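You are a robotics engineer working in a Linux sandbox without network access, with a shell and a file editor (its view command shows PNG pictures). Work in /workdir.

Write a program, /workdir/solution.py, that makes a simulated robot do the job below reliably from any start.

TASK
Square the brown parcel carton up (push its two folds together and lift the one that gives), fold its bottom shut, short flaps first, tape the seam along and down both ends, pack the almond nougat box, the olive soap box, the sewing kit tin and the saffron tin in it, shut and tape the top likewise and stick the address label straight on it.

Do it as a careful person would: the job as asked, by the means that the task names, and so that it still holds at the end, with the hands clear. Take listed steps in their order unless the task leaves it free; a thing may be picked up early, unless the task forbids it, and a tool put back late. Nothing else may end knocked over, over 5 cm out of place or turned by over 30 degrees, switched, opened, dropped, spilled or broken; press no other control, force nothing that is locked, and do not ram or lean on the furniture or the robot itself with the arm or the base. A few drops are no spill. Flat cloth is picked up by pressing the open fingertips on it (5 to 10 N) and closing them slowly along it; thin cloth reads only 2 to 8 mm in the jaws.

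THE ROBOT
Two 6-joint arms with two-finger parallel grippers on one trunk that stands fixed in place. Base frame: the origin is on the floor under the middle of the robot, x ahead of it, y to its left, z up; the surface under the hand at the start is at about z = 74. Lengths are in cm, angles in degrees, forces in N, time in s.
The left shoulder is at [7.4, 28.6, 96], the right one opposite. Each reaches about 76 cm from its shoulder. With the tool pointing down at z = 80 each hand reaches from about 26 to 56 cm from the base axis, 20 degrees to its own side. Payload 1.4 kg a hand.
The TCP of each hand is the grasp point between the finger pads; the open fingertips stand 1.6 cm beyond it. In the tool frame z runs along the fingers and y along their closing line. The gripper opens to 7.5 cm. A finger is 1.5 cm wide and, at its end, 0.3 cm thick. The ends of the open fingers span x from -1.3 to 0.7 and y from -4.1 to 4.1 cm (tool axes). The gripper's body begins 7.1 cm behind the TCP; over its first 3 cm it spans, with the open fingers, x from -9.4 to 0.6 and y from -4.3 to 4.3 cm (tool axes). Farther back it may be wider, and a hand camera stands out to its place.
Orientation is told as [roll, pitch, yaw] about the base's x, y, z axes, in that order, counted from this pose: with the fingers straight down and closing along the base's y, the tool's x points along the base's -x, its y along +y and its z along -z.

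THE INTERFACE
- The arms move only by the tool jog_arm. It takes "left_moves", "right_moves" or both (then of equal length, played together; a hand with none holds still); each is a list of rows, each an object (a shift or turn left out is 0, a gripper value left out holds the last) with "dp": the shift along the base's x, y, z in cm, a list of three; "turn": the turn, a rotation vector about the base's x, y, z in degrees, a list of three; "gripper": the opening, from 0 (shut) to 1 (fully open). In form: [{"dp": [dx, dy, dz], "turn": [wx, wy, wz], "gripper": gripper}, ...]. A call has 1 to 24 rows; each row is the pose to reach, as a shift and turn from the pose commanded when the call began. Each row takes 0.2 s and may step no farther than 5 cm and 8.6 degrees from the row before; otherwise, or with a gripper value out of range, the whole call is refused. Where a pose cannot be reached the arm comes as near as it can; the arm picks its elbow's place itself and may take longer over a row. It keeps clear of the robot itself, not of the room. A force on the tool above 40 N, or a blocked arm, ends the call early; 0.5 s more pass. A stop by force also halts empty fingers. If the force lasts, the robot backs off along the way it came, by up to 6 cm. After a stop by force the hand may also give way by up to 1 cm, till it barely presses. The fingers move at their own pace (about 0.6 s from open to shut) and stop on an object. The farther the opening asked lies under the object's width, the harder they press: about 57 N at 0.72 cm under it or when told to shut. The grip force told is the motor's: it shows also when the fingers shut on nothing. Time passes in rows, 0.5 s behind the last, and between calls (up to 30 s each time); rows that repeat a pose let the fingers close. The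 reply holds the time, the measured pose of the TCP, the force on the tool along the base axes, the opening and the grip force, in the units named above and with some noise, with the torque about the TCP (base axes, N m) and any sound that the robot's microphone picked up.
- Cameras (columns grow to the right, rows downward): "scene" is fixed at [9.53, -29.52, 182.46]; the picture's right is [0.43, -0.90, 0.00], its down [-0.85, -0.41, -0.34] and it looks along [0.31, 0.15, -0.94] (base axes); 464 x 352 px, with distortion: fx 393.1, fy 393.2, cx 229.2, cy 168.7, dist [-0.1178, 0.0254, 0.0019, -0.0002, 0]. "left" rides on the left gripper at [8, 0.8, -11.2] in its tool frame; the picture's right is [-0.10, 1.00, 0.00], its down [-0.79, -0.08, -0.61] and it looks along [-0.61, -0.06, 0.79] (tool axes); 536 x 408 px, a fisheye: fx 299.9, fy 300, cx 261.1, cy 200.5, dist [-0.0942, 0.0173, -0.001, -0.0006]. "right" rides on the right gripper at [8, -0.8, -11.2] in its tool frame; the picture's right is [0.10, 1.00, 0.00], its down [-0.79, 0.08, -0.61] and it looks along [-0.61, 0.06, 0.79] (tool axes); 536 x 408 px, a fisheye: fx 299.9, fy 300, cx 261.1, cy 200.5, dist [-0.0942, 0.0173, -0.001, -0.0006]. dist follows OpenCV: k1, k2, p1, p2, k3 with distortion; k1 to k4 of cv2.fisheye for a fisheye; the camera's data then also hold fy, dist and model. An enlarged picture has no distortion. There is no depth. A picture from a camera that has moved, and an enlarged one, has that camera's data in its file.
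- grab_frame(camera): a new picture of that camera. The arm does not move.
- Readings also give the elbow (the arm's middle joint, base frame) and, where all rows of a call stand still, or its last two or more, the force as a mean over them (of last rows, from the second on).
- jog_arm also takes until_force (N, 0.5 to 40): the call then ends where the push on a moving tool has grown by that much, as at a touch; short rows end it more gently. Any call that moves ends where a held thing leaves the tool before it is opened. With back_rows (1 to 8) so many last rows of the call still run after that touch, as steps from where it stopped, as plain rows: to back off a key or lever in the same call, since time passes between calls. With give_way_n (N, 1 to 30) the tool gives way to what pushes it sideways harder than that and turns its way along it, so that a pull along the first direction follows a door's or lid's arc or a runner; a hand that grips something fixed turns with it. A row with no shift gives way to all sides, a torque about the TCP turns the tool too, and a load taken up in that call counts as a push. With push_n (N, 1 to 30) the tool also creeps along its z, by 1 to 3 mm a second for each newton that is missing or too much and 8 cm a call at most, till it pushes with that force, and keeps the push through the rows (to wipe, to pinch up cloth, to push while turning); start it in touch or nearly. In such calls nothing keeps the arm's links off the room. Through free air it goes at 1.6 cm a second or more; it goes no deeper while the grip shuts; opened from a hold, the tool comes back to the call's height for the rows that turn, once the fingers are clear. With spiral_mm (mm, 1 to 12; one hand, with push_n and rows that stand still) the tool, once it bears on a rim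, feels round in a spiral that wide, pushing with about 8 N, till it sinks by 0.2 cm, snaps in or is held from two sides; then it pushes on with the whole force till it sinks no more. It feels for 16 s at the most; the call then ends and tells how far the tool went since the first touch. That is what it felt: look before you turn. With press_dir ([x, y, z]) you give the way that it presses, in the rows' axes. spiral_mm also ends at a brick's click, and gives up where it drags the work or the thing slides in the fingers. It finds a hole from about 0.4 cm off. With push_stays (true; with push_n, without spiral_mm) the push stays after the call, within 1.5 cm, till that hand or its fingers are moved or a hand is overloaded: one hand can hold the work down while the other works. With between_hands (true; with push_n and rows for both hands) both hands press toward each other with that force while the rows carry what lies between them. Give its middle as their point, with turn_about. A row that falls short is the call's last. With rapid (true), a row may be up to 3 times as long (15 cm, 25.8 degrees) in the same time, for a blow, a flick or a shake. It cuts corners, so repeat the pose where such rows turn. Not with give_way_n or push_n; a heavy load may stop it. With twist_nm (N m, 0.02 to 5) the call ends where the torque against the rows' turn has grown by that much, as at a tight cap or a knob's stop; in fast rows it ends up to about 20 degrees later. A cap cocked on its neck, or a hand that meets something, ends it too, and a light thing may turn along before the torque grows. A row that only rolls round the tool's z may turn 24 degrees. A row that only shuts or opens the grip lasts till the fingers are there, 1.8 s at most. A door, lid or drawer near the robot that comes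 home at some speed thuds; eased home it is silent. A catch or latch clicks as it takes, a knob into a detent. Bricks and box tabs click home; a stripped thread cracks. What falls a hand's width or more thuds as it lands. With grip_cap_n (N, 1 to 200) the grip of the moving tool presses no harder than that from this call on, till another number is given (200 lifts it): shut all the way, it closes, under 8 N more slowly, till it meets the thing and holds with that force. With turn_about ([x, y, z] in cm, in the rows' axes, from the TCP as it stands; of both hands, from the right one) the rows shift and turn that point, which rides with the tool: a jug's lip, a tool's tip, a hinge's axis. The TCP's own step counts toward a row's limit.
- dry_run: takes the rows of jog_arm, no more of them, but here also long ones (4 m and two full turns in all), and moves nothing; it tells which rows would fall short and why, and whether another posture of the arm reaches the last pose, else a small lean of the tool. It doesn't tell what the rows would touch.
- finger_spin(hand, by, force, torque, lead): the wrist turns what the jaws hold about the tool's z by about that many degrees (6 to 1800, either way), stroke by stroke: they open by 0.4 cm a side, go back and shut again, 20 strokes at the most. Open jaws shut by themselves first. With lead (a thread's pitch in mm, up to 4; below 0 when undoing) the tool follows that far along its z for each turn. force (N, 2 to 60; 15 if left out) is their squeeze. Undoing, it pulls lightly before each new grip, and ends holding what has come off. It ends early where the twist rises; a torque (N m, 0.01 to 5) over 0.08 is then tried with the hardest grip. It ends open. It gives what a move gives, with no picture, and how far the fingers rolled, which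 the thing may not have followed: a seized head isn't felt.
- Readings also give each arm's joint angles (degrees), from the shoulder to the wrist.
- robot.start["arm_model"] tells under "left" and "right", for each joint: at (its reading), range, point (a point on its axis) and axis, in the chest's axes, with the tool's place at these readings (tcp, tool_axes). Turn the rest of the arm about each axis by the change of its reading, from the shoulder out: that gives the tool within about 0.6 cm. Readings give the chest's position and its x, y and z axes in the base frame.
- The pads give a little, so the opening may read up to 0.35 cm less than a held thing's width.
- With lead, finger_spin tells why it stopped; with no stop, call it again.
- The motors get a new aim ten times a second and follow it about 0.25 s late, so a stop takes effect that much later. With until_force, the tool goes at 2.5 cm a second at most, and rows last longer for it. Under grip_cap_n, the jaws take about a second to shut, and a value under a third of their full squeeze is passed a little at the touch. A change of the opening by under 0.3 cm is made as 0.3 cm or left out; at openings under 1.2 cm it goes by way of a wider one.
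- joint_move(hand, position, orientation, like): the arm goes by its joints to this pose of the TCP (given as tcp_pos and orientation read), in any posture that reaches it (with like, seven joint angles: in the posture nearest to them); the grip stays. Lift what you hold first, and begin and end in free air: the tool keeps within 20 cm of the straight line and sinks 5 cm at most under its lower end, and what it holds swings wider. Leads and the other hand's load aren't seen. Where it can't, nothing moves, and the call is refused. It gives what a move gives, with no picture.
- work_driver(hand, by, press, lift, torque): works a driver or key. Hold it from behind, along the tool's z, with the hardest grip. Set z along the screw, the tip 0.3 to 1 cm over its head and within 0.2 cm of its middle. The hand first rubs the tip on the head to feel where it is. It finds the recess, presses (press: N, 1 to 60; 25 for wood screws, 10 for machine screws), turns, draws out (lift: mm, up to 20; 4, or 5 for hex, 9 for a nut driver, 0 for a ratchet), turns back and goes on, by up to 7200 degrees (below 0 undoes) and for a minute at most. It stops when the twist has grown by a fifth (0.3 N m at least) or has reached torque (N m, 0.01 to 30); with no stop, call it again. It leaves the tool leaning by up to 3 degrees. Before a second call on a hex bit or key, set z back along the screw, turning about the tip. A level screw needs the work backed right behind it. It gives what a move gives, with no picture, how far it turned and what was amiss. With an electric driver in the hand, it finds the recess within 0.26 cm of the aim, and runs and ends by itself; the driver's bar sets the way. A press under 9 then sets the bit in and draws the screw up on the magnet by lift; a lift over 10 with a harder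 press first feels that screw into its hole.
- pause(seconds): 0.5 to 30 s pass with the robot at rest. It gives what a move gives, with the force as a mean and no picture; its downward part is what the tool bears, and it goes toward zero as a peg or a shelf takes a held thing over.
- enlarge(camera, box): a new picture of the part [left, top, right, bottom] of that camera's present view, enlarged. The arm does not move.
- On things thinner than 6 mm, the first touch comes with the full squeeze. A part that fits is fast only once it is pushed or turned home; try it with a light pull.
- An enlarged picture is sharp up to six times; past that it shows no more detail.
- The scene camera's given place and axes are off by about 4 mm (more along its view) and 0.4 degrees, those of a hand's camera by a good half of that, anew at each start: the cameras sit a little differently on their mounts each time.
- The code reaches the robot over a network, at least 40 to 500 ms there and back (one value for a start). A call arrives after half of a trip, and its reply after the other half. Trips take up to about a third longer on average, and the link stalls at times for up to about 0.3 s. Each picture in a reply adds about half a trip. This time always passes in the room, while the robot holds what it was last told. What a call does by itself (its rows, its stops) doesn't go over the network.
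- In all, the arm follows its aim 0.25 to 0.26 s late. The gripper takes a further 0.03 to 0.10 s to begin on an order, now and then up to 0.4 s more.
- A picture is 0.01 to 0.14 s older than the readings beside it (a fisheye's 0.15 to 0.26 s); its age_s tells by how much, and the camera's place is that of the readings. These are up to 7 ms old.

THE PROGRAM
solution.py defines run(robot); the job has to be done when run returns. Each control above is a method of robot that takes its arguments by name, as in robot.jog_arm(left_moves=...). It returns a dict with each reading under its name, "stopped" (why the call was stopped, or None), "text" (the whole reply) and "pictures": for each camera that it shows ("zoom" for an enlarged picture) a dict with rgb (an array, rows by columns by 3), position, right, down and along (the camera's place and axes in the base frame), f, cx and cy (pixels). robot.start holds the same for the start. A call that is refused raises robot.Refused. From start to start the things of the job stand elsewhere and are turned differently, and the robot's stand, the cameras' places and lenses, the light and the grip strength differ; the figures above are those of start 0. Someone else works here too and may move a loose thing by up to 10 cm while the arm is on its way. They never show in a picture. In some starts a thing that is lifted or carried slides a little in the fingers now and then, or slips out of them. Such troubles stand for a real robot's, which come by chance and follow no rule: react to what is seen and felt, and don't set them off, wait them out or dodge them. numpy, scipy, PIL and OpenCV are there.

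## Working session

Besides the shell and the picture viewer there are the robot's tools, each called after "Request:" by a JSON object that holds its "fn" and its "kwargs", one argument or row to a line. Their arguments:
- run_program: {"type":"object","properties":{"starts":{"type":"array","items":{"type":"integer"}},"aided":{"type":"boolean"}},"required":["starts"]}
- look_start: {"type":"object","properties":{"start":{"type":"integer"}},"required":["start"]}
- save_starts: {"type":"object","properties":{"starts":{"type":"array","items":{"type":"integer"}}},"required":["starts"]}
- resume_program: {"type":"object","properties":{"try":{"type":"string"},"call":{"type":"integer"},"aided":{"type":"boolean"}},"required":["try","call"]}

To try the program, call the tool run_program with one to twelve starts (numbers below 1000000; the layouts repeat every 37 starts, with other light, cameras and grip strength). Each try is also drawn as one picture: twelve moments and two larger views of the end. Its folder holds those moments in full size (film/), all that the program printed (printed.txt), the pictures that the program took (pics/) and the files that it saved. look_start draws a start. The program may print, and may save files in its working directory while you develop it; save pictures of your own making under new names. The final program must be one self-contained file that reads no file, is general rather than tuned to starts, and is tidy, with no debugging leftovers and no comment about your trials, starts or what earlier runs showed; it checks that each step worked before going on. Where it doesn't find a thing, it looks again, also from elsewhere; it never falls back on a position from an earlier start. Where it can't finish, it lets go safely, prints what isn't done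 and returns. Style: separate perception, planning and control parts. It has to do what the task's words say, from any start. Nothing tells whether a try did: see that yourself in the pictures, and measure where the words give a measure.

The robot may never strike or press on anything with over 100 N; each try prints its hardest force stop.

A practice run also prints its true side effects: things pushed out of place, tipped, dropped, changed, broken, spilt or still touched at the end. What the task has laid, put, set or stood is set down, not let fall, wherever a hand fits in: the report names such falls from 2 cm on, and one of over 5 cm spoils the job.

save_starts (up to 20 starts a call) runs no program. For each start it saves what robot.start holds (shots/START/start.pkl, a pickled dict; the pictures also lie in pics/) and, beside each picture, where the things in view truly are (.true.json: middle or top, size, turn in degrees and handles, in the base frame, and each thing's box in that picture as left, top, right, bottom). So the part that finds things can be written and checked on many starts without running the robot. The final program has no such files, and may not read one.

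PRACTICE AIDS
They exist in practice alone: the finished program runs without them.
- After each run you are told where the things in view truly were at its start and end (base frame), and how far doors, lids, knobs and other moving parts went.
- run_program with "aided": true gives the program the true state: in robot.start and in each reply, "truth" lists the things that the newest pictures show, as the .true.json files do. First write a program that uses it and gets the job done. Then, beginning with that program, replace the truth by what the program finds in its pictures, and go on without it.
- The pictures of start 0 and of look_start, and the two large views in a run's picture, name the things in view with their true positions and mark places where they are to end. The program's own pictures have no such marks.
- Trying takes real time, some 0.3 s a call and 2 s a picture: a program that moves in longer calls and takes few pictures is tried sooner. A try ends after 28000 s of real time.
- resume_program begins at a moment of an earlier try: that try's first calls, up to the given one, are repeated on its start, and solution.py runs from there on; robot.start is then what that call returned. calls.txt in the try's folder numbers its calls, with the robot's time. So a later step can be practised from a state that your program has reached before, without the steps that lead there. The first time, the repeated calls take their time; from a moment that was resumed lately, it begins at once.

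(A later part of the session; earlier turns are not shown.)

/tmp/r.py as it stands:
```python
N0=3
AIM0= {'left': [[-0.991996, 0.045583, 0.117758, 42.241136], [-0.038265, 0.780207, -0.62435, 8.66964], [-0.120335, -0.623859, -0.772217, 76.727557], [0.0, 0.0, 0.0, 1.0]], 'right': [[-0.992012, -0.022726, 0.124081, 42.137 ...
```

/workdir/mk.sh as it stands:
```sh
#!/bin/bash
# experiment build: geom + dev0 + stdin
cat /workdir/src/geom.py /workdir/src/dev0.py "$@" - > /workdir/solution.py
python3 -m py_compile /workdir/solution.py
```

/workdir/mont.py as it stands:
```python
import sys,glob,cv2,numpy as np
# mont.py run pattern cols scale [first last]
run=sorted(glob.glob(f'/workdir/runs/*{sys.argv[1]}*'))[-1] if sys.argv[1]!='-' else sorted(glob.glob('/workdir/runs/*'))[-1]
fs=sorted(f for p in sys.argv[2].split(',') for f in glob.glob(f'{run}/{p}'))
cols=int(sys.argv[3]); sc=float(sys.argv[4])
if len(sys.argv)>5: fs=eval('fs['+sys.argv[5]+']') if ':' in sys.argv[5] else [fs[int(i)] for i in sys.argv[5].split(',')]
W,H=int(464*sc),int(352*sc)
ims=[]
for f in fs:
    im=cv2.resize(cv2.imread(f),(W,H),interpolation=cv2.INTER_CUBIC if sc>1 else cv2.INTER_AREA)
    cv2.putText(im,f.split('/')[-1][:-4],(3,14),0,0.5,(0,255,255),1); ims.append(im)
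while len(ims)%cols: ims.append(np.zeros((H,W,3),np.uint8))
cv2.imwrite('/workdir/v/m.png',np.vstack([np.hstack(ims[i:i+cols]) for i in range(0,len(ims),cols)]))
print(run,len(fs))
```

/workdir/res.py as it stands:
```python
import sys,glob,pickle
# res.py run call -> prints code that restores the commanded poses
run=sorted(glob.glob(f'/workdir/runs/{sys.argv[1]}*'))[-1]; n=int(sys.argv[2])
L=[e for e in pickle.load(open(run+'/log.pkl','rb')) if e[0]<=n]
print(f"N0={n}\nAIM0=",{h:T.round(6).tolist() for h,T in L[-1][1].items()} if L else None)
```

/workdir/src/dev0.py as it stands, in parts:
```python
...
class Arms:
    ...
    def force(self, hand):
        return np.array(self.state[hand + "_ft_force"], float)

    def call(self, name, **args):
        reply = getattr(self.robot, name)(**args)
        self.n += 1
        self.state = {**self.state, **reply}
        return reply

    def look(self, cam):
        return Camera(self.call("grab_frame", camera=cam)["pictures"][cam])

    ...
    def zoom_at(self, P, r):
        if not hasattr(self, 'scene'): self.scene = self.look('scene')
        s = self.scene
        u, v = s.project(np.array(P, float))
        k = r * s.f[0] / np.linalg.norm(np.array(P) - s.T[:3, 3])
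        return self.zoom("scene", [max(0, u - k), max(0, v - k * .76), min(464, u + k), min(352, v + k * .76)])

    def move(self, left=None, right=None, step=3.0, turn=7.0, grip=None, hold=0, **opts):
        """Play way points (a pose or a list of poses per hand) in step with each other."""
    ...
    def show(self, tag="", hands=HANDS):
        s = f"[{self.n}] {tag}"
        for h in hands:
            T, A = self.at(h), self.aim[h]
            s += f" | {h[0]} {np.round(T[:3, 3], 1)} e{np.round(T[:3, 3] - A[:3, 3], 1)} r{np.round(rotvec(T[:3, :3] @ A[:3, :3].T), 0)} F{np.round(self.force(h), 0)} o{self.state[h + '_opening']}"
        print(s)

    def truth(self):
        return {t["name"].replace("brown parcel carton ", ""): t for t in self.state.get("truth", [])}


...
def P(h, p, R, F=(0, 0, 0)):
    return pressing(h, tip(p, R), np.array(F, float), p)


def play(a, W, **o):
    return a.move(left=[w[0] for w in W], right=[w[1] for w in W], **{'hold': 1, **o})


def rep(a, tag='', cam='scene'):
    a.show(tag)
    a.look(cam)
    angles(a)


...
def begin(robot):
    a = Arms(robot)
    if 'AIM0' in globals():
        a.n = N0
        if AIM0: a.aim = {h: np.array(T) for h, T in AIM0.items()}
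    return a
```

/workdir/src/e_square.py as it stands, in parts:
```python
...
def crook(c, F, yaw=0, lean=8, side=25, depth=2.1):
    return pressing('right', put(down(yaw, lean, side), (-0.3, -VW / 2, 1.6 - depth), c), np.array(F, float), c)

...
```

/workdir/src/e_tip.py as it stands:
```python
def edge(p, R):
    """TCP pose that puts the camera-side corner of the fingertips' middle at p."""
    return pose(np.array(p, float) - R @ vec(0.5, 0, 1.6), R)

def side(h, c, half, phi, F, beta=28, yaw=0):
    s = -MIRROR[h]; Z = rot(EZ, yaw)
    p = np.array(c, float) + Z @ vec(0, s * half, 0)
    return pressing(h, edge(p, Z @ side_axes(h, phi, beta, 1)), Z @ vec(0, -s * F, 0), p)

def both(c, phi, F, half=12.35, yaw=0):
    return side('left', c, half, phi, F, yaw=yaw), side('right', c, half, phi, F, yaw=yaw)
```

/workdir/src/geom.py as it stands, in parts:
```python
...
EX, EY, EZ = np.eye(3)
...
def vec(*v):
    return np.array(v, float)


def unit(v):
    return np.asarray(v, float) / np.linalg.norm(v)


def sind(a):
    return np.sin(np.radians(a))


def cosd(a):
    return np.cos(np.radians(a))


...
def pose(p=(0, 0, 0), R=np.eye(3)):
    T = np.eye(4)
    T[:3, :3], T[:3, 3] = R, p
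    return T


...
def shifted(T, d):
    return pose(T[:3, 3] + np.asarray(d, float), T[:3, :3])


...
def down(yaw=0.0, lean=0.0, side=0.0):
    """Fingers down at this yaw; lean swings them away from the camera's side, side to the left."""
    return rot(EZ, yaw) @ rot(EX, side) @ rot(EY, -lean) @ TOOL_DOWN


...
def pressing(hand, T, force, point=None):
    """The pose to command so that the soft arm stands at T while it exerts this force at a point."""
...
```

Request:
{"fn": "resume_program", "kwargs": {
  "try": "runs/015_start7",
  "call": 3,
  "aided": true
}}

```text
start 7: the program ran to its end; ended at 54 s after 66 calls; force stops 0; side effects: parcel is still touched; parcel soap is still touched; parcel back is still touched; parcel left is still touched; picture: runs/019_start7/film.png
truly, at the start (base frame, cm): brown parcel carton middle [46.0, 4.5, 74.2], turned -90.0 degrees; almond nougat box middle [60.4, -43.7, 75.3], turned -1.0 degrees; brown parcel carton inside top [41.5, 4.5, 82.8], turned -90.0 degrees; olive soap box middle [39.0, -31.2, 75.7], turned -88.0 degrees; sewing kit tin middle [51.2, -30.5, 75.2], turned -71.0 degrees; saffron tin middle [36.4, -46.7, 75.2], turned -98.0 degrees; address label middle [50.5, 42.5, 81.5], turned -90.0 degrees; drawer front panel middle [38.3, -70.0, 77.6], turned -90.0 degrees; softener insert middle [42.5, -53.6, 75.9], turned -87.0 degrees; label feeder middle [53.1, 42.5, 77.7], turned -90.0 degrees; liquid detergent gate middle [55.0, -54.0, 76.8], turned -85.0 degrees; red tape gun middle [49.4, 26.5, 76.9], turned 0.0 degrees; soap drawer body middle [54.6, -70.0, 76.4], turned -90.0 degrees; bleach insert middle [41.5, -85.9, 75.9], turned -94.0 degrees; brown parcel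 carton left bottom flap middle [37.0, 8.0, 74.9], turned to 0.0 degrees (shut 90.0, open 0.0); brown parcel carton left wall middle [46.0, 8.0, 74.9], turned to 2.0 degrees (shut 90.0, open 0.0)
truly, at the end (base frame, cm): brown parcel carton middle [43.5, -0.9, 74.8], turned -91.0 degrees; almond nougat box middle [60.4, -43.7, 75.3], turned -1.0 degrees; brown parcel carton inside top [39.0, -0.3, 83.4], turned -91.0 degrees; olive soap box middle [39.1, -31.5, 75.7], turned -89.0 degrees; sewing kit tin middle [51.2, -30.5, 75.2], turned -71.0 degrees; saffron tin middle [36.4, -46.7, 75.2], turned -98.0 degrees; address label middle [50.5, 42.5, 81.5], turned -90.0 degrees; brown parcel carton right wall middle [43.0, -21.3, 76.7], turned to 6.2 degrees (shut 90.0, open 0.0); brown parcel carton left wall middle [43.5, 2.7, 75.9], turned to 6.2 degrees (shut 90.0, open 0.0); brown parcel carton left bottom flap middle [34.6, 3.0, 75.9], turned to 0.0 degrees (shut 90.0, open 0.0); brown parcel carton back wall middle [43.1, -17.6, 77.8], turned to 173.8 degrees (shut 90.0, open 0.0); brown parcel carton right bottom flap middle [34.0, -21.1, 76.7], turned to -0.0 degrees (shut 90.0, open 0.0); brown parcel carton left top flap middle [52.5, 2.5, 75.9], turned to -0.0 degrees (shut 90.0, open 0.0); brown parcel carton back bottom flap middle [33.7, -17.4, 77.8], turned to 0.0 degrees (shut 90.0, open 0.0); brown parcel carton front bottom flap middle [34.1, -0.7, 74.8], turned to 0.0 degrees (shut 90.0, open 0.0); brown parcel carton back top flap middle [52.4, -17.9, 77.8], turned to -0.0 degrees (shut 90.0, open 0.0)
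truly, parts that move: brown parcel carton left bottom flap turns from 90 (shut) to 0 (open) degrees: 0 at the start, 0 to 0 on the way, 0 at the end; brown parcel carton left wall turns from 90 (shut) to 0 (open) degrees: 2 at the start, 2 to 13.2 on the way, 6.2 at the end; brown parcel carton right wall turns from 90 (shut) to 0 (open) degrees: 2 at the start, 2 to 13.2 on the way, 6.2 at the end; brown parcel carton back wall turns from 90 (shut) to 0 (open) degrees: 178 at the start, 166.8 to 178 on the way, 173.8 at the end; brown parcel carton right bottom flap turns from 90 (shut) to 0 (open) degrees: -0 at the start, -0 to -0 on the way, -0 at the end; brown parcel carton left top flap turns from 90 (shut) to 0 (open) degrees: 0 at the start, 0 to 0 on the way, -0 at the end; brown parcel carton back bottom flap turns from 90 (shut) to 0 (open) degrees: 0 at the start, 0 to 0 on the way, 0 at the end; brown parcel carton back top flap turns from 90 (shut) to 0 (open) degrees: 0 at the start, 0 to 0 on the way, -0 at the end
lean 8 yaw 0 side 32: 2.1 | 2.1 2.1 2.1 13.2 F18
lean 8 yaw 0 side 40: 9.5 | 9.5 F10
lean 8 yaw 0 side 48: 8.9 | 10.7 F10
lean 8 yaw 0 side 24: 10.5 | 10.5 F11
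lean 8 yaw 0 side 16: 8.9 | 8.9 F10
lean 8 yaw 0 side 8: 8.8 | 8.9 F8
lean 8 yaw 0 side 0: 8.8 | 8.7 F10
lean 8 yaw 14 side 40: 6.2 | 6.2 F11
lean 8 yaw 14 side 32: 6.2 | 6.2 F12
lean 8 yaw 14 side 24: 6.2 | 6.2 F10
lean 8 yaw 14 side 16: 6.2 | 6.2 F10
lean 0 yaw 0 side 40: 6.2 | 6.2 F8
lean 0 yaw 0 side 32: 6.2 | 6.2 F10
lean 0 yaw 0 side 24: 6.2 | 6.2 F10
lean 0 yaw 0 side 16: 6.2 | 6.2 F8
```

```bash
cd /workdir && grep -h "stopped" runs/0*/printed.txt | cut -c1-250; python3 res.py 017 5 > /tmp/r.py && ./mk.sh src/e_square.py /tmp/r.py <<'EOF'
def run(robot):
    a=begin(robot)
    L=vec(43,10.5,74); e=unit(vec(0,-41,5))
    def flat(f,lean=32):
        return P('left',L-.4*e,down(0,8,-lean),f*e-1.5*EZ),crook(L+41*e+.4*EZ,-f*e,0,depth=.7)
    def th():
        a.look('scene'); return a.truth()['left wall']['now']
    for f in (26,29,32,35,38):
        s=play(a,[flat(f)],step=1.0,hold=1); a.show(f); t=th(); print(t)
        if s or t>5: break
    if t<5:
        play(a,[flat(15)],step=1.0,hold=1); a.show()
        r=a.call('jog_arm',left_moves=[{}]*12,right_moves=[{}]*12,push_n=30,between_hands=True); print(r['text'][:400]); a.show(); print(th())
EOF
```

```text
dict_keys(['stopped', 'text', '9.21 times; it has an f, cx and cy of its own', 'truth', 'pictures'])
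dict_keys(['stopped', 'text', '5.71 times; it has an f, cx and cy of its own', 'truth', 'pictures'])
dict_keys(['stopped', 'text', '7.97 times; it has an f, cx and cy of its own', 'truth', 'pictures'])
dict_keys(['stopped', 'text', '7.48 times; it has an f, cx and cy of its own', 'truth', 'pictures'])
dict_keys(['stopped', 'text', '5.51 times; it has an f, cx and cy of its own', 'truth', 'pictures'])
dict_keys(['stopped', 'text', '3.76 times; it has an f, cx and cy of its own', 'truth', 'pictures'])
dict_keys(['stopped', 'text', '5.50 times; it has an f, cx and cy of its own', 'truth', 'pictures'])
dict_keys(['stopped', 'text', '3.59 times; it has an f, cx and cy of its own', 'truth', 'pictures'])
dict_keys(['stopped', 'text', '4.72 times; it has an f, cx and cy of its own', 'truth', 'pictures'])
dict_keys(['stopped', 'text', '4.55 times; it has an f, cx and cy of its own', 'truth', 'pictures'])
dict_keys(['stopped', 'text', '3.50 times; it has an f, cx and cy of its own', 'truth', 'pictures'])
dict_keys(['stopped', 'text', '2.62 times; it has an f, cx and cy of its own', 'truth', 'pictures'])
  stopped: 13 stopped in row 6 (left hand): the arm was blocked (hand on something outside); the commanded pose is now the measured one
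  stopped: 11 stopped in row 6 (right hand): the held thing left the tool; the commanded pose is now the measured one
```

Request:
{"fn": "resume_program", "kwargs": {
  "try": "runs/017_start7",
  "call": 5,
  "aided": true
}}

```text
start 7: the program ran to its end; ended at 19 s after 10 calls; force stops 0; side effects: parcel is still touched; parcel right is still touched; parcel back is still touched; parcel left is still touched; picture: runs/020_start7/film.png
truly, at the start (base frame, cm): brown parcel carton middle [46.0, 4.5, 74.2], turned -90.0 degrees; almond nougat box middle [60.4, -43.7, 75.3], turned -1.0 degrees; brown parcel carton inside top [41.5, 4.5, 82.8], turned -90.0 degrees; olive soap box middle [39.0, -31.2, 75.7], turned -88.0 degrees; sewing kit tin middle [51.2, -30.5, 75.2], turned -71.0 degrees; saffron tin middle [36.4, -46.7, 75.2], turned -98.0 degrees; address label middle [50.5, 42.5, 81.5], turned -90.0 degrees; drawer front panel middle [38.3, -70.0, 77.6], turned -90.0 degrees; softener insert middle [42.5, -53.6, 75.9], turned -87.0 degrees; label feeder middle [53.1, 42.5, 77.7], turned -90.0 degrees; liquid detergent gate middle [55.0, -54.0, 76.8], turned -85.0 degrees; red tape gun middle [49.4, 26.5, 76.9], turned 0.0 degrees; soap drawer body middle [54.6, -70.0, 76.4], turned -90.0 degrees; bleach insert middle [41.5, -85.9, 75.9], turned -94.0 degrees; brown parcel carton left bottom flap middle [37.0, 8.0, 74.9], turned to 0.0 degrees (shut 90.0, open 0.0); brown parcel carton left wall middle [46.0, 8.0, 74.9], turned to 2.0 degrees (shut 90.0, open 0.0)
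truly, at the end (base frame, cm): brown parcel carton middle [42.6, -1.7, 76.3], turned -95.0 degrees; almond nougat box middle [60.4, -43.7, 75.3], turned -1.0 degrees; brown parcel carton inside top [38.4, 0.2, 84.9], turned -95.0 degrees; olive soap box middle [39.0, -31.2, 75.7], turned -88.0 degrees; sewing kit tin middle [51.2, -30.5, 75.2], turned -71.0 degrees; saffron tin middle [36.4, -46.7, 75.2], turned -98.0 degrees; address label middle [50.5, 42.5, 81.5], turned -90.0 degrees; brown parcel carton right wall middle [41.0, -20.4, 83.4], turned to 26.2 degrees (shut 90.0, open 0.0); brown parcel carton back wall middle [41.5, -15.3, 86.7], turned to 153.8 degrees (shut 90.0, open 0.0); brown parcel carton left wall middle [43.1, 3.4, 79.6], turned to 26.2 degrees (shut 90.0, open 0.0); brown parcel carton right bottom flap middle [32.1, -19.6, 83.5], turned to -0.0 degrees (shut 90.0, open 0.0); brown parcel carton back bottom flap middle [32.2, -14.4, 86.8], turned to 0.0 degrees (shut 90.0, open 0.0); brown parcel carton back top flap middle [50.9, -16.1, 86.6], turned to 0.0 degrees (shut 90.0, open 0.0); brown parcel carton left bottom flap middle [34.1, 4.2, 79.7], turned to -0.4 degrees (shut 90.0, open 0.0); brown parcel carton left top flap middle [52.0, 2.7, 79.5], turned to 0.0 degrees (shut 90.0, open 0.0); brown parcel carton front bottom flap middle [33.3, -0.8, 76.4], turned to 0.7 degrees (shut 90.0, open 0.0)
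truly, parts that move: brown parcel carton left bottom flap turns from 90 (shut) to 0 (open) degrees: 0 at the start, -0.4 to 0 on the way, -0.4 at the end; brown parcel carton left wall turns from 90 (shut) to 0 (open) degrees: 2 at the start, 2 to 26.2 on the way, 26.2 at the end; brown parcel carton right wall turns from 90 (shut) to 0 (open) degrees: 2 at the start, 2 to 26.2 on the way, 26.2 at the end; brown parcel carton back wall turns from 90 (shut) to 0 (open) degrees: 178 at the start, 153.8 to 178 on the way, 153.8 at the end; brown parcel carton right bottom flap turns from 90 (shut) to 0 (open) degrees: -0 at the start, -0 to -0 on the way, -0 at the end; brown parcel carton left top flap turns from 90 (shut) to 0 (open) degrees: 0 at the start, 0 to 0 on the way, 0 at the end; brown parcel carton back bottom flap turns from 90 (shut) to 0 (open) degrees: 0 at the start, 0 to 0 on the way, 0 at the end; brown parcel carton back top flap turns from 90 (shut) to 0 (open) degrees: 0 at the start, 0 to 0 on the way, 0 at the end
[6] 26 | l [43.1 10.6 76.1] e[ 2.2  8.5 -5.8] r[21. -1. 11.] F[ 2. 23. -0.] o0.0 | r [ 41.2 -26.   82. ] e[ 2.  -7.7 -2.7] r[-19.  -5.  -2.] F[ -0. -21.   4.] o4.67
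2.0
[8] 29 | l [43.1 10.5 76.1] e[ 2.6  9.4 -6.7] r[23. -1. 12.] F[-1. 24. -1.] o0.0 | r [ 41.  -25.7  82.2] e[ 2.2 -8.4 -3.1] r[-21.  -6.  -2.] F[ -2. -25.   5.] o4.69
2.0
[10] 32 | l [43.1 10.4 76.2] e[ 3.  10.2 -7.6] r[26. -1. 14.] F[ 1. 28. -0.] o0.0 | r [ 41.  -25.6  82.4] e[ 2.6 -9.2 -3.5] r[-23.  -7.  -3.] F[ -0. -28.   5.] o4.67
2.0
[12] 35 | l [43.1 10.4 76.2] e[ 3.5 10.9 -8.5] r[28. -2. 16.] F[ 2. 32. -2.] o0.0 | r [ 40.6 -25.2  82.8] e[ 2.6 -9.8 -3.8] r[-24.  -7.  -3.] F[  2. -34.   7.] o4.71
2.0
[14] 38 | l [43.2  9.6 76.4] e[ 4.1 10.9 -9.4] r[29. -2. 17.] F[ 1. 32. -8.] o0.0 | r [ 40.5 -20.2  86.8] e[ 2.9 -5.7 -0.4] r[-8. -8. -5.] F[ -2. -31.  13.] o4.79
26.2
```

```bash
cd /workdir
cat > src/e_square.py <<'EOF'
def put(R, local, p):
    return pose(np.array(p, float) - R @ np.array(local, float), R)

X, YL = 43, 8.5
def sq(t,f,dn=0,side=None):
    L=vec(X,YL+2*max(0,1-t/60),74); c=L+vec(0,-24-17*cosd(t),17*sind(t)+.5); e=unit(c-L)
    R=down(0,8+t*.1,t*.1 if side is None else side)
    return P('left',L+.4*EY,down(0,8,-32-max(0,t-60)*.4),f*e-1.5*EZ),pressing('right',put(R,(-.3,.6,0),c),-f*e-dn*EZ,c)
EOF
python3 res.py 015 9 > /tmp/r.py; ./mk.sh src/e_tip.py src/e_square.py /tmp/r.py <<'EOF'
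def run(robot):
    a=begin(robot)
    play(a,[sq(t,1,side=-(110-t)*1.25) for t in range(110,81,-4)]+[sq(82,1,4,-35)],hold=2); rep(a,'82')
    c=vec(43,-3.2,84.5)
    a.move(left=[shifted(a.aim['left'],(0,3,1))],hold=2,step=1); rep(a,'left out')
    a.move(left=[shifted(a.aim['left'],(0,0,6)),side('left',c+EZ,15.5,20,0)],grip={'left':7.5},hold=1); rep(a,'left up')
    a.move(left=[side('left',c,12.35,20,0)],hold=1,step=1); rep(a,'left on')
    a.move(right=[sq(88,1,0,-35)[1],sq(90,1,0,10)[1],side('right',c+3*EZ,12.35,20,1)],hold=1,step=1); rep(a,'right rolled')
    a.move(right=[side('right',c,12.35,20,1)],grip={'right':7.5},hold=3,step=1); rep(a,'right side')
    play(a,[both(c,20,10)],step=1,hold=2); rep(a,'squeezed')
    c2=vec(41,-3.2,93)
    play(a,[both(c2,20,10)],step=1.5,hold=2); rep(a,'lifted')
    play(a,[both(c2,p,10) for p in range(25,111,5)],hold=2); rep(a,'tipped')
    play(a,[both(vec(43.5,-3.2,87.7),110,10)],step=1,hold=2); rep(a,'down')
EOF
```

```text
(no output)
```

Request:
{"fn": "resume_program", "kwargs": {
  "try": "runs/015_start7",
  "call": 9,
  "aided": true
}}

```text
start 7: the program ran to its end; ended at 46 s after 20 calls; force stops 0; side effects: parcel back top is still touched; picture: runs/021_start7/film.png
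truly, at the start (base frame, cm): brown parcel carton middle [46.0, 4.5, 74.2], turned -90.0 degrees; almond nougat box middle [60.4, -43.7, 75.3], turned -1.0 degrees; brown parcel carton inside top [41.5, 4.5, 82.8], turned -90.0 degrees; olive soap box middle [39.0, -31.2, 75.7], turned -88.0 degrees; sewing kit tin middle [51.2, -30.5, 75.2], turned -71.0 degrees; saffron tin middle [36.4, -46.7, 75.2], turned -98.0 degrees; address label middle [50.5, 42.5, 81.5], turned -90.0 degrees; drawer front panel middle [38.3, -70.0, 77.6], turned -90.0 degrees; softener insert middle [42.5, -53.6, 75.9], turned -87.0 degrees; label feeder middle [53.1, 42.5, 77.7], turned -90.0 degrees; liquid detergent gate middle [55.0, -54.0, 76.8], turned -85.0 degrees; red tape gun middle [49.4, 26.5, 76.9], turned 0.0 degrees; soap drawer body middle [54.6, -70.0, 76.4], turned -90.0 degrees; bleach insert middle [41.5, -85.9, 75.9], turned -94.0 degrees; brown parcel carton left bottom flap middle [37.0, 8.0, 74.9], turned to 0.0 degrees (shut 90.0, open 0.0); brown parcel carton left wall middle [46.0, 8.0, 74.9], turned to 2.0 degrees (shut 90.0, open 0.0)
truly, at the end (base frame, cm): brown parcel carton middle [36.5, 7.9, 74.2], turned -82.0 degrees; almond nougat box middle [60.4, -43.7, 75.3], turned -1.0 degrees; brown parcel carton inside top [32.1, 7.2, 82.8], turned -82.0 degrees; olive soap box middle [39.0, -31.2, 75.7], turned -88.0 degrees; sewing kit tin middle [51.2, -30.5, 75.2], turned -71.0 degrees; saffron tin middle [36.4, -46.7, 75.2], turned -98.0 degrees; address label middle [50.5, 42.5, 81.5], turned -90.0 degrees; brown parcel carton right wall middle [39.3, -10.7, 79.5], turned to 38.5 degrees (shut 90.0, open 0.0); brown parcel carton left top flap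 middle [44.6, 14.6, 79.8], turned to -0.0 degrees (shut 90.0, open 0.0); brown parcel carton back wall middle [38.5, -5.3, 85.2], turned to 141.5 degrees (shut 90.0, open 0.0); brown parcel carton right top flap middle [48.2, -9.4, 79.5], turned to -0.1 degrees (shut 90.0, open 0.0); brown parcel carton left wall middle [35.7, 13.3, 79.8], turned to 38.5 degrees (shut 90.0, open 0.0); brown parcel carton back top flap middle [47.7, -3.9, 85.1], turned to 0.3 degrees (shut 90.0, open 0.0); brown parcel carton front top flap middle [45.8, 9.3, 74.2], turned to 0.8 degrees (shut 90.0, open 0.0); brown parcel carton right bottom flap middle [30.4, -12.0, 79.5], turned to 0.0 degrees (shut 90.0, open 0.0); brown parcel carton back bottom flap middle [29.2, -6.6, 85.1], turned to 0.2 degrees (shut 90.0, open 0.0)
truly, parts that move: brown parcel carton left bottom flap turns from 90 (shut) to 0 (open) degrees: 0 at the start, -0.1 to 0 on the way, -0.1 at the end; brown parcel carton left wall turns from 90 (shut) to 0 (open) degrees: 2 at the start, 2 to 115.3 on the way, 38.5 at the end; brown parcel carton right wall turns from 90 (shut) to 0 (open) degrees: 2 at the start, 2 to 115.3 on the way, 38.5 at the end; brown parcel carton back wall turns from 90 (shut) to 0 (open) degrees: 178 at the start, 64.7 to 178 on the way, 141.5 at the end; brown parcel carton right bottom flap turns from 90 (shut) to 0 (open) degrees: -0 at the start, -0 to -0 on the way, 0 at the end; brown parcel carton left top flap turns from 90 (shut) to 0 (open) degrees: 0 at the start, 0 to 0 on the way, -0 at the end; brown parcel carton back bottom flap turns from 90 (shut) to 0 (open) degrees: 0 at the start, 0 to 0.2 on the way, 0.2 at the end; brown parcel carton back top flap turns from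 90 (shut) to 0 (open) degrees: 0 at the start, 0 to 0.3 on the way, 0.3 at the end
back t': -0.0} [39.0, -2.7, 82.8] -91.0
[16] left on | l [42.7 10.9 84.6] e[-0.   0.1  0. ] r[-0. -0. -0.] F[-1.  1.  2.] o7.49 | r [ 42.6 -18.   91.4] e[ 0.  -0.5  1.3] r[-1. -1.  0.] F[-2. -2.  2.] o0.0
[17]  {'left wall': 79.5, 'left b': -0.0, 'right wall': 79.5, 'left t': -0.0, 'back wall': 100.5, 'right b': -0.0, 'right t': -0.1, 'back b': -0.0, 'back t': -0.0} [39.0, -2.7, 82.8] -91.0
[18] right rolled | l [42.8 11.1 84.6] e[ 0.1  0.3 -0. ] r[-0. -0.  0.] F[-2.  2.  2.] o7.49 | r [ 43.1 -17.4  87.6] e[ 0.6 -0.4 -0. ] r[-1. -0. -2.] F[-0. -3.  2.] o0.0
[19]  {'left wall': 86.7, 'right wall': 86.7, 'left b': -0.0, 'left t': -0.0, 'right b': -0.0, 'right t': -0.1, 'back wall': 93.3, 'back b': -0.0, 'back t': -0.0} [39.5, -2.4, 83.0] -89.0
[20] right side | l [42.8 11.1 84.6] e[ 0.1  0.3 -0. ] r[-0. -0.  0.] F[-1.  1.  2.] o7.49 | r [ 42.8 -17.4  84.7] e[ 0.3 -0.4  0. ] r[-0.  0. -1.] F[-0. -2. -0.] o7.5
[21]  {'left wall': 86.3, 'right wall': 86.3, 'right b': -0.0, 'left b': -0.0, 'left t': -0.0, 'right t': -0.1, 'back wall': 93.7, 'back b': -0.0, 'front b': 0.5} [40.0, -2.5, 82.9] -87.0
[22] squeezed | l [42.6 10.8 84.7] e[ 1.5  1.8 -0.3] r[1. 0. 5.] F[ 1. 10. -1.] o7.49 | r [ 42.7 -17.2  84.6] e[ 1.4 -1.8 -0.1] r[-1.  0. -5.] F[ 0. -9. -1.] o7.5
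[23]  {'left wall': 86.5, 'right wall': 86.5, 'right b': -0.0, 'left b': -0.0, 'left t': -0.0, 'right t': -0.1, 'back wall': 93.5, 'back b': -0.0, 'front b': 0.5} [40.0, -2.6, 82.9] -87.0
[24] lifted | l [40.6 11.  92.8] e[ 1.4  1.8 -0.6] r[1. 2. 5.] F[ 1.  9. -2.] o7.47 | r [ 40.9 -17.1  92.9] e[ 1.5 -1.6 -0.4] r[-1.  1. -5.] F[ 1. -8. -1.] o7.5
[25]  {'left wall': 85.9, 'right wall': 85.9, 'right b': -0.0, 'left b': -0.0, 'left t': -0.0, 'right t': -0.1, 'back wall': 94.1, 'back b': -0.0, 'front b': 0.5} [38.0, -2.4, 91.1] -86.0
[26] tipped | l [40.5  9.  94. ] e[-0.  -0.2  0. ] r[ 0. -0. -0.] F[1. 0. 0.] o7.49 | r [ 40.7 -15.6  94.1] e[-0.  -0.1  0.2] r[ 0. -0.  0.] F[-1. -0.  1.] o7.5
[27]  {'back wall': 136.5, 'right wall': 43.5, 'left wall': 43.5, 'back t': 0.3, 'left t': -0.0, 'right t': -0.1, 'back b': 0.2, 'right b': 0.0, 'left b': -0.1} [32.6, 6.9, 82.8] -84.0
[28] down | l [42.8  8.8 88.7] e[-0.2 -0.  -0. ] r[ 0.  0. -0.] F[-2.  0.  1.] o7.49 | r [ 43.  -15.5  88.9] e[-0.1 -0.2  0.4] r[ 0. -0. -0.] F[-1. -1.  2.] o7.5
[29]  {'right wall': 38.5, 'left t': -0.0, 'back wall': 141.5, 'left wall': 38.5, 'back t': 0.3, 'front t': 0.8, 'right b': 0.0, 'back b': 0.2, 'left b': -0.1} [32.1, 7.2, 82.8] -82.0
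```

```bash
cd /workdir && head -7 runs/021_start7/printed.txt | cut -c1-230; python3 mont.py 021 'pics/*scene.png' 3 1.0 5:11
```

```text
[10] 82 | l [43.3 10.  75.7] e[1.  0.2 0.7] r[-1. -2.  1.] F[0. 2. 2.] o0.0 | r [ 42.6 -18.   91.4] e[ 0.  -0.5  1.3] r[-1. -1.  0.] F[-2. -2.  3.] o0.0
[11]  {'left wall': 80.1, 'right wall': 80.1, 'left b': -0.0, 'left t': -0.0, 'back wall': 99.9, 'right b': -0.0, 'right t': -0.1, 'back b': -0.0, 'back t': -0.0} [39.1, -2.8, 82.9] -91.0
[12] left out | l [42.2 12.7 75.8] e[-0.1 -0.1 -0.2] r[ 0.  0. -0.] F[ 1. -0. -2.] o0.0 | r [ 42.6 -18.   91.4] e[ 0.  -0.5  1.3] r[-1. -1.  0.] F[-2. -2.  2.] o0.0
[13]  {'left wall': 79.6, 'right wall': 79.6, 'left b': -0.0, 'back wall': 100.4, 'right b': -0.0, 'right t': -0.1, 'left t': -0.0, 'back b': -0.0, 'back t': -0.0} [39.0, -2.7, 82.8] -91.0
[14] left up | l [43.1 14.  86. ] e[0.4 0.  0.4] r[ 0. -2. -0.] F[ 0. -0.  3.] o7.49 | r [ 42.6 -18.   91.4] e[ 0.  -0.5  1.3] r[-1. -1.  0.] F[-2. -2.  3.] o0.0
[15]  {'left wall': 79.6, 'right wall': 79.6, 'left b': -0.0, 'left t': -0.0, 'back wall': 100.4, 'right b': -0.0, 'right t': -0.1, 'back b': -0.0, 'back t': -0.0} [39.0, -2.7, 82.8] -91.0
[16] left on | l [42.7 10.9 84.6] e[-0.   0.1  0. ] r[-0. -0. -0.] F[-1.  1.  2.] o7.49 | r [ 42.6 -18.   91.4] e[ 0.  -0.5  1.3] r[-1. -1.  0.] F[-2. -2.  2.] o0.0
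/workdir/runs/021_start7 5
```

View /workdir/v/m.png

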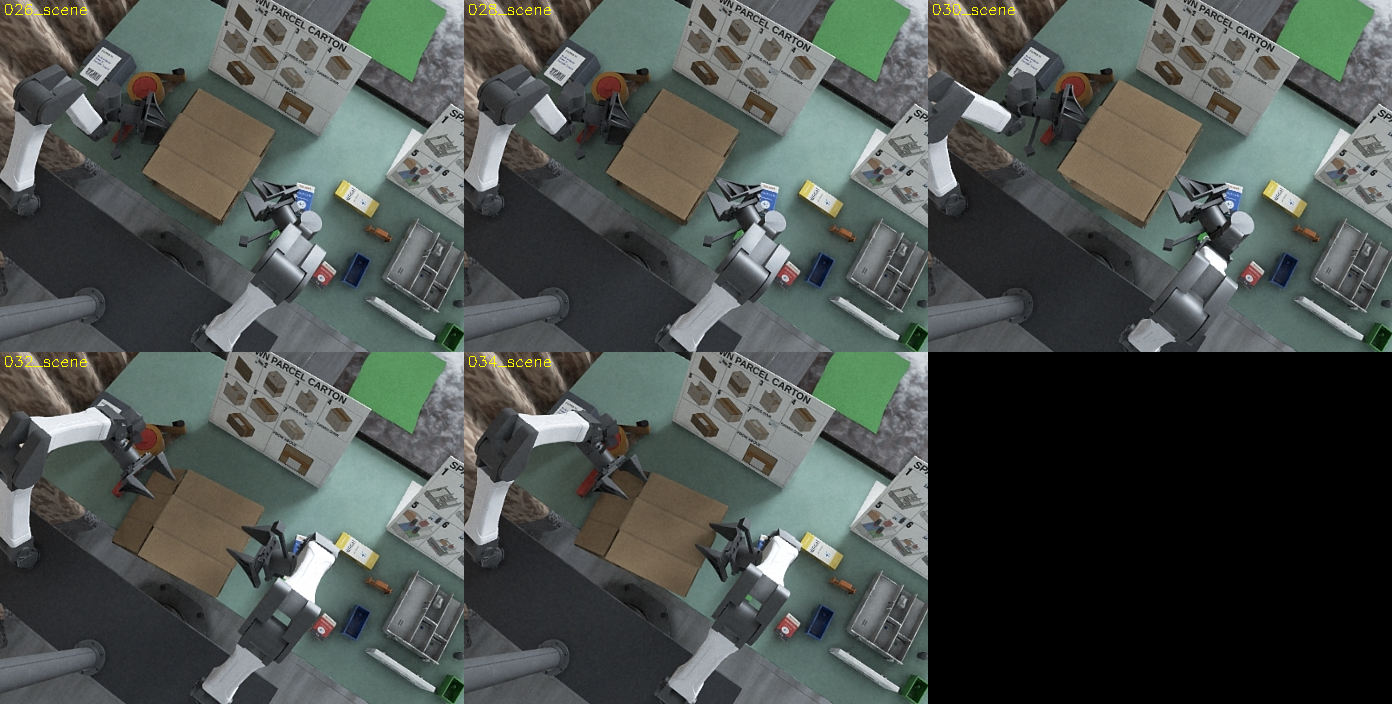

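```bash
cd /workdir && python3 res.py 021 24 > /tmp/r.py; ./mk.sh src/e_tip.py src/e_square.py /tmp/r.py <<'EOF'
def run(robot):
    a=begin(robot)
    c2=vec(41,-3.2,93)
    for p0 in (20,35,50,65,80,95):
        play(a,[both(c2,p,10) for p in range(p0+5,p0+16,5)],hold=1); a.show(p0+15); a.zoom_at(c2,25); 
        T=a.truth(); print('   ',T['left wall']['now'], T['left wall']['axis'], T['brown parcel carton']['centre'], T['inside'])
EOF
```

```text
(no output)
```

Request:
{"fn": "resume_program", "kwargs": {
  "try": "runs/021_start7",
  "call": 24,
  "aided": true
}}

```text
start 7: the program crashed; ended at 41 s after 3 calls; force stops 0; side effects: parcel right is still touched; parcel left is still touched; picture: runs/022_start7/film.png
truly, at the start (base frame, cm): brown parcel carton middle [46.0, 4.5, 74.2], turned -90.0 degrees; almond nougat box middle [60.4, -43.7, 75.3], turned -1.0 degrees; brown parcel carton inside top [41.5, 4.5, 82.8], turned -90.0 degrees; olive soap box middle [39.0, -31.2, 75.7], turned -88.0 degrees; sewing kit tin middle [51.2, -30.5, 75.2], turned -71.0 degrees; saffron tin middle [36.4, -46.7, 75.2], turned -98.0 degrees; address label middle [50.5, 42.5, 81.5], turned -90.0 degrees; drawer front panel middle [38.3, -70.0, 77.6], turned -90.0 degrees; softener insert middle [42.5, -53.6, 75.9], turned -87.0 degrees; label feeder middle [53.1, 42.5, 77.7], turned -90.0 degrees; liquid detergent gate middle [55.0, -54.0, 76.8], turned -85.0 degrees; red tape gun middle [49.4, 26.5, 76.9], turned 0.0 degrees; soap drawer body middle [54.6, -70.0, 76.4], turned -90.0 degrees; bleach insert middle [41.5, -85.9, 75.9], turned -94.0 degrees; brown parcel carton left bottom flap middle [37.0, 8.0, 74.9], turned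 to 0.0 degrees (shut 90.0, open 0.0); brown parcel carton left wall middle [46.0, 8.0, 74.9], turned to 2.0 degrees (shut 90.0, open 0.0)
truly, at the end (base frame, cm): brown parcel carton middle [39.3, -2.4, 82.3], turned -87.0 degrees; almond nougat box middle [60.4, -43.7, 75.3], turned -1.0 degrees; olive soap box middle [39.0, -31.2, 75.7], turned -88.0 degrees; sewing kit tin middle [51.2, -30.5, 75.2], turned -71.0 degrees; saffron tin middle [36.4, -46.7, 75.2], turned -98.0 degrees; address label middle [50.5, 42.5, 81.5], turned -90.0 degrees; brown parcel carton left wall middle [41.1, 9.4, 90.7], turned to 86.5 degrees (shut 90.0, open 0.0); brown parcel carton right wall middle [42.3, -14.9, 90.6], turned to 86.5 degrees (shut 90.0, open 0.0); brown parcel carton right bottom flap middle [33.7, -15.4, 93.1], turned to -0.0 degrees (shut 90.0, open 0.0); brown parcel carton left bottom flap middle [32.5, 9.0, 93.2], turned to -0.0 degrees (shut 90.0, open 0.0); brown parcel carton left top flap middle [49.7, 9.9, 88.2], turned to -0.0 degrees (shut 90.0, open 0.0); brown parcel carton right top flap middle [51.0, -14.5, 88.1], turned to -0.1 degrees (shut 90.0, open 0.0); brown parcel carton back wall middle [44.2, -3.2, 99.0], turned to 93.5 degrees (shut 90.0, open 0.0); brown parcel carton back bottom flap middle [35.2, -3.6, 101.6], turned to -0.0 degrees (shut 90.0, open 0.0); brown parcel carton front bottom flap middle [30.3, -2.8, 85.0], turned to 0.5 degrees (shut 90.0, open 0.0); brown parcel carton back top flap middle [53.2, -2.7, 96.4], turned to -0.0 degrees (shut 90.0, open 0.0)
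truly, parts that move: brown parcel carton left bottom flap turns from 90 (shut) to 0 (open) degrees: 0 at the start, 0 to 0 on the way, -0 at the end; brown parcel carton left wall turns from 90 (shut) to 0 (open) degrees: 2 at the start, 2 to 115.3 on the way, 86.5 at the end; brown parcel carton right wall turns from 90 (shut) to 0 (open) degrees: 115.3 at the start, 79.5 to 115.3 on the way, 86.5 at the end; brown parcel carton right bottom flap turns from 90 (shut) to 0 (open) degrees: -0 at the start, -0 to -0 on the way, -0 at the end; brown parcel carton left top flap turns from 90 (shut) to 0 (open) degrees: -0 at the start, -0 to -0 on the way, -0 at the end; brown parcel carton back wall turns from 90 (shut) to 0 (open) degrees: 64.7 at the start, 64.7 to 100.5 on the way, 93.5 at the end; brown parcel carton front bottom flap turns from 90 (shut) to 0 (open) degrees: 0.5 at the start, 0.5 to 0.5 on the way, 0.5 at the end; brown parcel carton back bottom flap turns from 90 (shut) to 0 (open) degrees: -0 at the start, -0 to -0 on the way, -0 at the end
[25] 35 | l [40.5 11.  92.6] e[ 1.1  1.8 -1.1] r[1. 2. 5.] F[-1. 10. -4.] o7.47 | r [ 40.6 -17.1  92.9] e[ 1.1 -1.5 -0.6] r[-1.  1. -4.] F[ 0. -8. -2.] o7.5
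Traceback (most recent call last):
  File "solution.py", line 389, in run
    T=a.truth(); print('   ',T['left wall']['now'], T['left wall']['axis'], T['brown parcel carton']['centre'], T['inside'])
                                                                                                                ~^^^^^^^^^^
KeyError: 'inside'
```

```bash
cd /workdir && python3 res.py 021 24 > /tmp/r.py; ./mk.sh src/e_tip.py src/e_square.py /tmp/r.py <<'EOF'
def run(robot):
    a=begin(robot)
    c2=vec(41,-3.2,93)
    for p0 in (20,35,50,65,80,95):
        play(a,[both(c2,p,10) for p in range(p0+5,p0+16,5)],hold=1); a.show(p0+15); a.zoom_at(c2,25); 
        T=a.truth(); print('   ',[(T[k]['now'],T[k]['axis'],T[k]['centre']) for k in ('left wall','right wall') if k in T])
EOF
```

```text
(no output)
```

Request:
{"fn": "resume_program", "kwargs": {
  "try": "runs/021_start7",
  "call": 24,
  "aided": true
}}

```text
start 7: the program ran to its end; ended at 48 s after 13 calls; force stops 0; side effects: none; picture: runs/023_start7/film.png
truly, at the start (base frame, cm): brown parcel carton middle [46.0, 4.5, 74.2], turned -90.0 degrees; almond nougat box middle [60.4, -43.7, 75.3], turned -1.0 degrees; brown parcel carton inside top [41.5, 4.5, 82.8], turned -90.0 degrees; olive soap box middle [39.0, -31.2, 75.7], turned -88.0 degrees; sewing kit tin middle [51.2, -30.5, 75.2], turned -71.0 degrees; saffron tin middle [36.4, -46.7, 75.2], turned -98.0 degrees; address label middle [50.5, 42.5, 81.5], turned -90.0 degrees; drawer front panel middle [38.3, -70.0, 77.6], turned -90.0 degrees; softener insert middle [42.5, -53.6, 75.9], turned -87.0 degrees; label feeder middle [53.1, 42.5, 77.7], turned -90.0 degrees; liquid detergent gate middle [55.0, -54.0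, 76.8], turned -85.0 degrees; red tape gun middle [49.4, 26.5, 76.9], turned 0.0 degrees; soap drawer body middle [54.6, -70.0, 76.4], turned -90.0 degrees; bleach insert middle [41.5, -85.9, 75.9], turned -94.0 degrees; brown parcel carton left bottom flap middle [37.0, 8.0, 74.9], turned to 0.0 degrees (shut 90.0, open 0.0); brown parcel carton left wall middle [46.0, 8.0, 74.9], turned to 2.0 degrees (shut 90.0, open 0.0)
truly, at the end (base frame, cm): brown parcel carton middle [38.8, 7.4, 74.2], turned -84.0 degrees; almond nougat box middle [60.4, -43.7, 75.3], turned -1.0 degrees; brown parcel carton inside top [34.4, 7.0, 82.8], turned -84.0 degrees; olive soap box middle [39.0, -31.2, 75.7], turned -88.0 degrees; sewing kit tin middle [51.2, -30.5, 75.2], turned -71.0 degrees; saffron tin middle [36.4, -46.7, 75.2], turned -98.0 degrees; address label middle [50.5, 42.5, 81.5], turned -90.0 degrees; brown parcel carton back wall middle [40.0, -4.9, 86.3], turned to 136.5 degrees (shut 90.0, open 0.0); brown parcel carton right wall middle [40.6, -10.8, 80.1], turned to 43.5 degrees (shut 90.0, open 0.0); brown parcel carton left wall middle [38.2, 13.3, 80.4], turned to 43.5 degrees (shut 90.0, open 0.0); brown parcel carton back bottom flap middle [30.7, -5.8, 86.2], turned to 0.2 degrees (shut 90.0, open 0.0); brown parcel carton back top flap middle [49.3, -3.9, 86.2], turned to 0.3 degrees (shut 90.0, open 0.0); brown parcel carton left top flap middle [47.2, 14.2, 80.4], turned to 0.0 degrees (shut 90.0, open 0.0); brown parcel carton right bottom flap middle [31.6, -11.7, 80.1], turned to 0.0 degrees (shut 90.0, open 0.0); brown parcel carton right top flap middle [49.5, -9.9, 80.1], turned to -0.1 degrees (shut 90.0, open 0.0); brown parcel carton left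 bottom flap middle [29.3, 12.5, 80.4], turned to -0.1 degrees (shut 90.0, open 0.0)
truly, parts that move: brown parcel carton left bottom flap turns from 90 (shut) to 0 (open) degrees: 0 at the start, -0.1 to 0 on the way, -0.1 at the end; brown parcel carton left wall turns from 90 (shut) to 0 (open) degrees: 2 at the start, 2 to 86.5 on the way, 43.5 at the end; brown parcel carton right wall turns from 90 (shut) to 0 (open) degrees: 85.9 at the start, 43.5 to 86.5 on the way, 43.5 at the end; brown parcel carton right bottom flap turns from 90 (shut) to 0 (open) degrees: -0 at the start, -0 to -0 on the way, 0 at the end; brown parcel carton left top flap turns from 90 (shut) to 0 (open) degrees: -0 at the start, -0 to -0 on the way, 0 at the end; brown parcel carton right top flap turns from 90 (shut) to 0 (open) degrees: -0.1 at the start, -0.1 to -0.1 on the way, -0.1 at the end; brown parcel carton back wall turns from 90 (shut) to 0 (open) degrees: 94.1 at the start, 93.5 to 136.5 on the way, 136.5 at the end; brown parcel carton back bottom flap turns from 90 (shut) to 0 (open) degrees: -0 at the start, -0 to 0.2 on the way, 0.2 at the end
[25] 35 | l [40.5 11.  92.6] e[ 1.1  1.8 -1.1] r[1. 2. 5.] F[-1. 10. -4.] o7.47 | r [ 40.6 -17.1  92.9] e[ 1.1 -1.5 -0.6] r[-1.  1. -4.] F[ 0. -8. -2.] o7.5
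    [(86.5, [-0.96, -0.05, 0.28], [41.1, 9.4, 90.7]), (86.5, [-0.96, -0.05, 0.28], [42.3, -14.9, 90.6])]
[28] 50 | l [39.5  9.4 93.5] e[-0.   0.3 -0.3] r[0. 0. 0.] F[-1.  1. -1.] o7.49 | r [ 39.8 -15.9  93.3] e[ 0.2 -0.4 -0.4] r[-1.  0. -1.] F[-0. -0. -0.] o7.5
    [(54.8, [-0.96, -0.26, 0.0], [38.6, 11.0, 82.5]), (54.8, [-0.96, -0.26, 0.0], [44.7, -11.5, 89.6])]
[30] 65 | l [39.6  9.3 93.9] e[-0.1  0.1 -0.1] r[ 0. -0.  0.] F[-1.  0.  1.] o7.49 | r [ 39.9 -15.7  93.7] e[-0.  -0.2 -0.1] r[-0. -0. -1.] F[-1. -0.  1.] o7.5
    [(56.2, [-0.98, -0.18, 0.0], [38.2, 11.6, 82.5]), (56.2, [-0.98, -0.18, 0.0], [42.5, -11.6, 88.5])]
[32] 80 | l [40.   9.2 94. ] e[-0.   0.1 -0. ] r[ 0. -0.  0.] F[ 1.  0. -0.] o7.49 | r [ 40.1 -15.6  94. ] e[-0.1 -0.   0. ] r[ 0. -0. -0.] F[-0. -0.  0.] o7.5
    [(43.5, [-1.0, -0.1, 0.0], [38.2, 13.3, 80.4]), (43.5, [-1.0, -0.1, 0.0], [40.6, -10.8, 80.1])]
[34] 95 | l [40.2  9.2 94. ] e[-0.1  0.  -0. ] r[ 0. -0.  0.] F[-0. -0.  0.] o7.49 | r [ 40.5 -15.6  94. ] e[ 0.1 -0.1  0.1] r[ 0. -0. -0.] F[-5.  2.  1.] o7.5
    [(43.5, [-1.0, -0.1, 0.0], [38.2, 13.3, 80.4]), (43.5, [-1.0, -0.1, 0.0], [40.6, -10.8, 80.1])]
[36] 110 | l [40.2  9.2 94. ] e[-0.2  0.1 -0. ] r[ 0. -0.  0.] F[-2. -0. -0.] o7.49 | r [ 40.7 -15.6  94. ] e[ 0.  -0.1  0.1] r[ 0. -0. -0.] F[ 2. -1.  0.] o7.5
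    [(43.5, [-1.0, -0.1, 0.0], [38.2, 13.3, 80.4]), (43.5, [-1.0, -0.1, 0.0], [40.6, -10.8, 80.1])]
```

```bash
cd /workdir && python3 mont.py - 'pics/*zoom.png' 3 1.0
```

```text
/workdir/runs/023_start7 6
```

View /workdir/v/m.png

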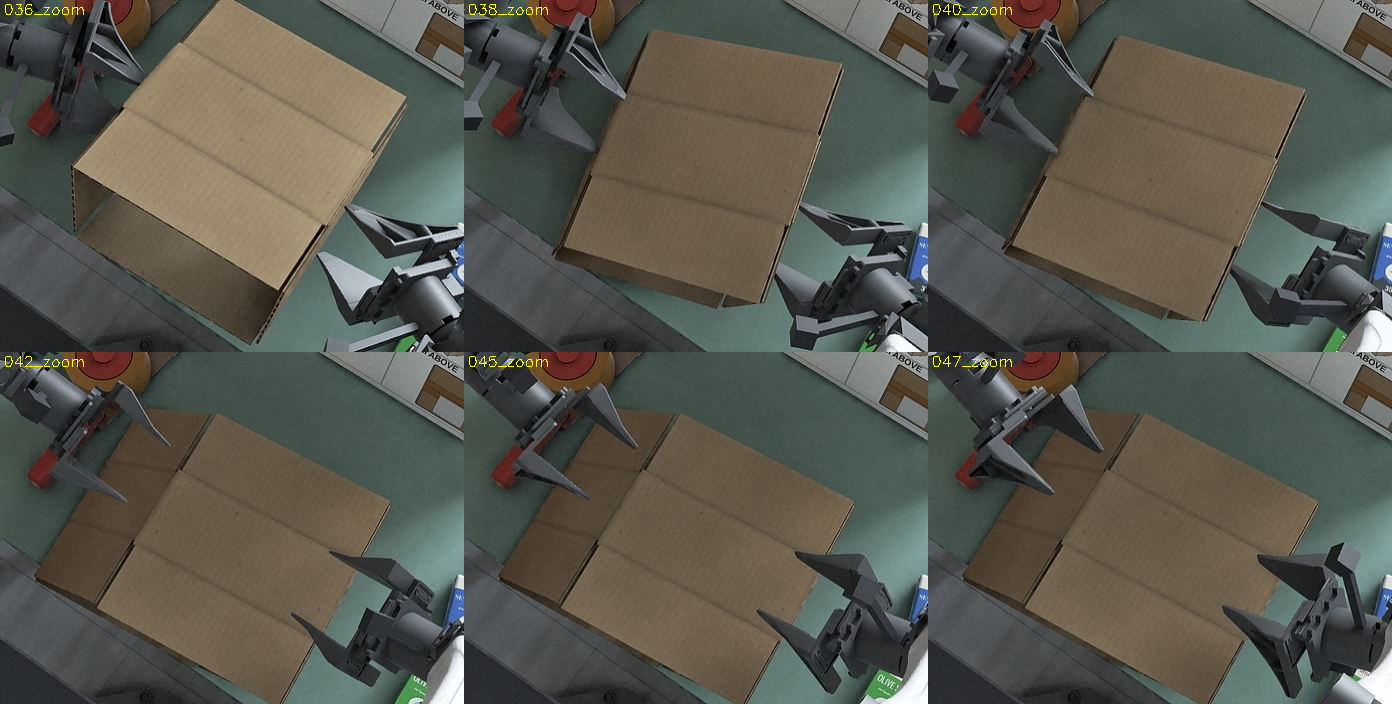

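```bash
cd /workdir && python3 res.py 021 24 > /tmp/r.py; ./mk.sh src/e_tip.py src/e_square.py /tmp/r.py <<'EOF'
def run(robot):
    a=begin(robot)
    c2=vec(41,-3.2,93)
    def st(tag):
        a.look('scene'); T=a.truth(); print(tag,np.round(a.force('left')),np.round(a.force('right')),[(T[k]['now'],T[k]['axis'],T[k]['centre']) for k in ('left wall',) if k in T],[T[k]['centre'] for k in ('right wall',) if k in T])
    for i in range(2):
        a.call('pause',seconds=3); st('wait')
    for p in (25,30,35,40,45,50,60,70,80,90,100,110):
        play(a,[both(c2,p,16)],hold=1); st(p)
EOF
```

```text
(no output)
```

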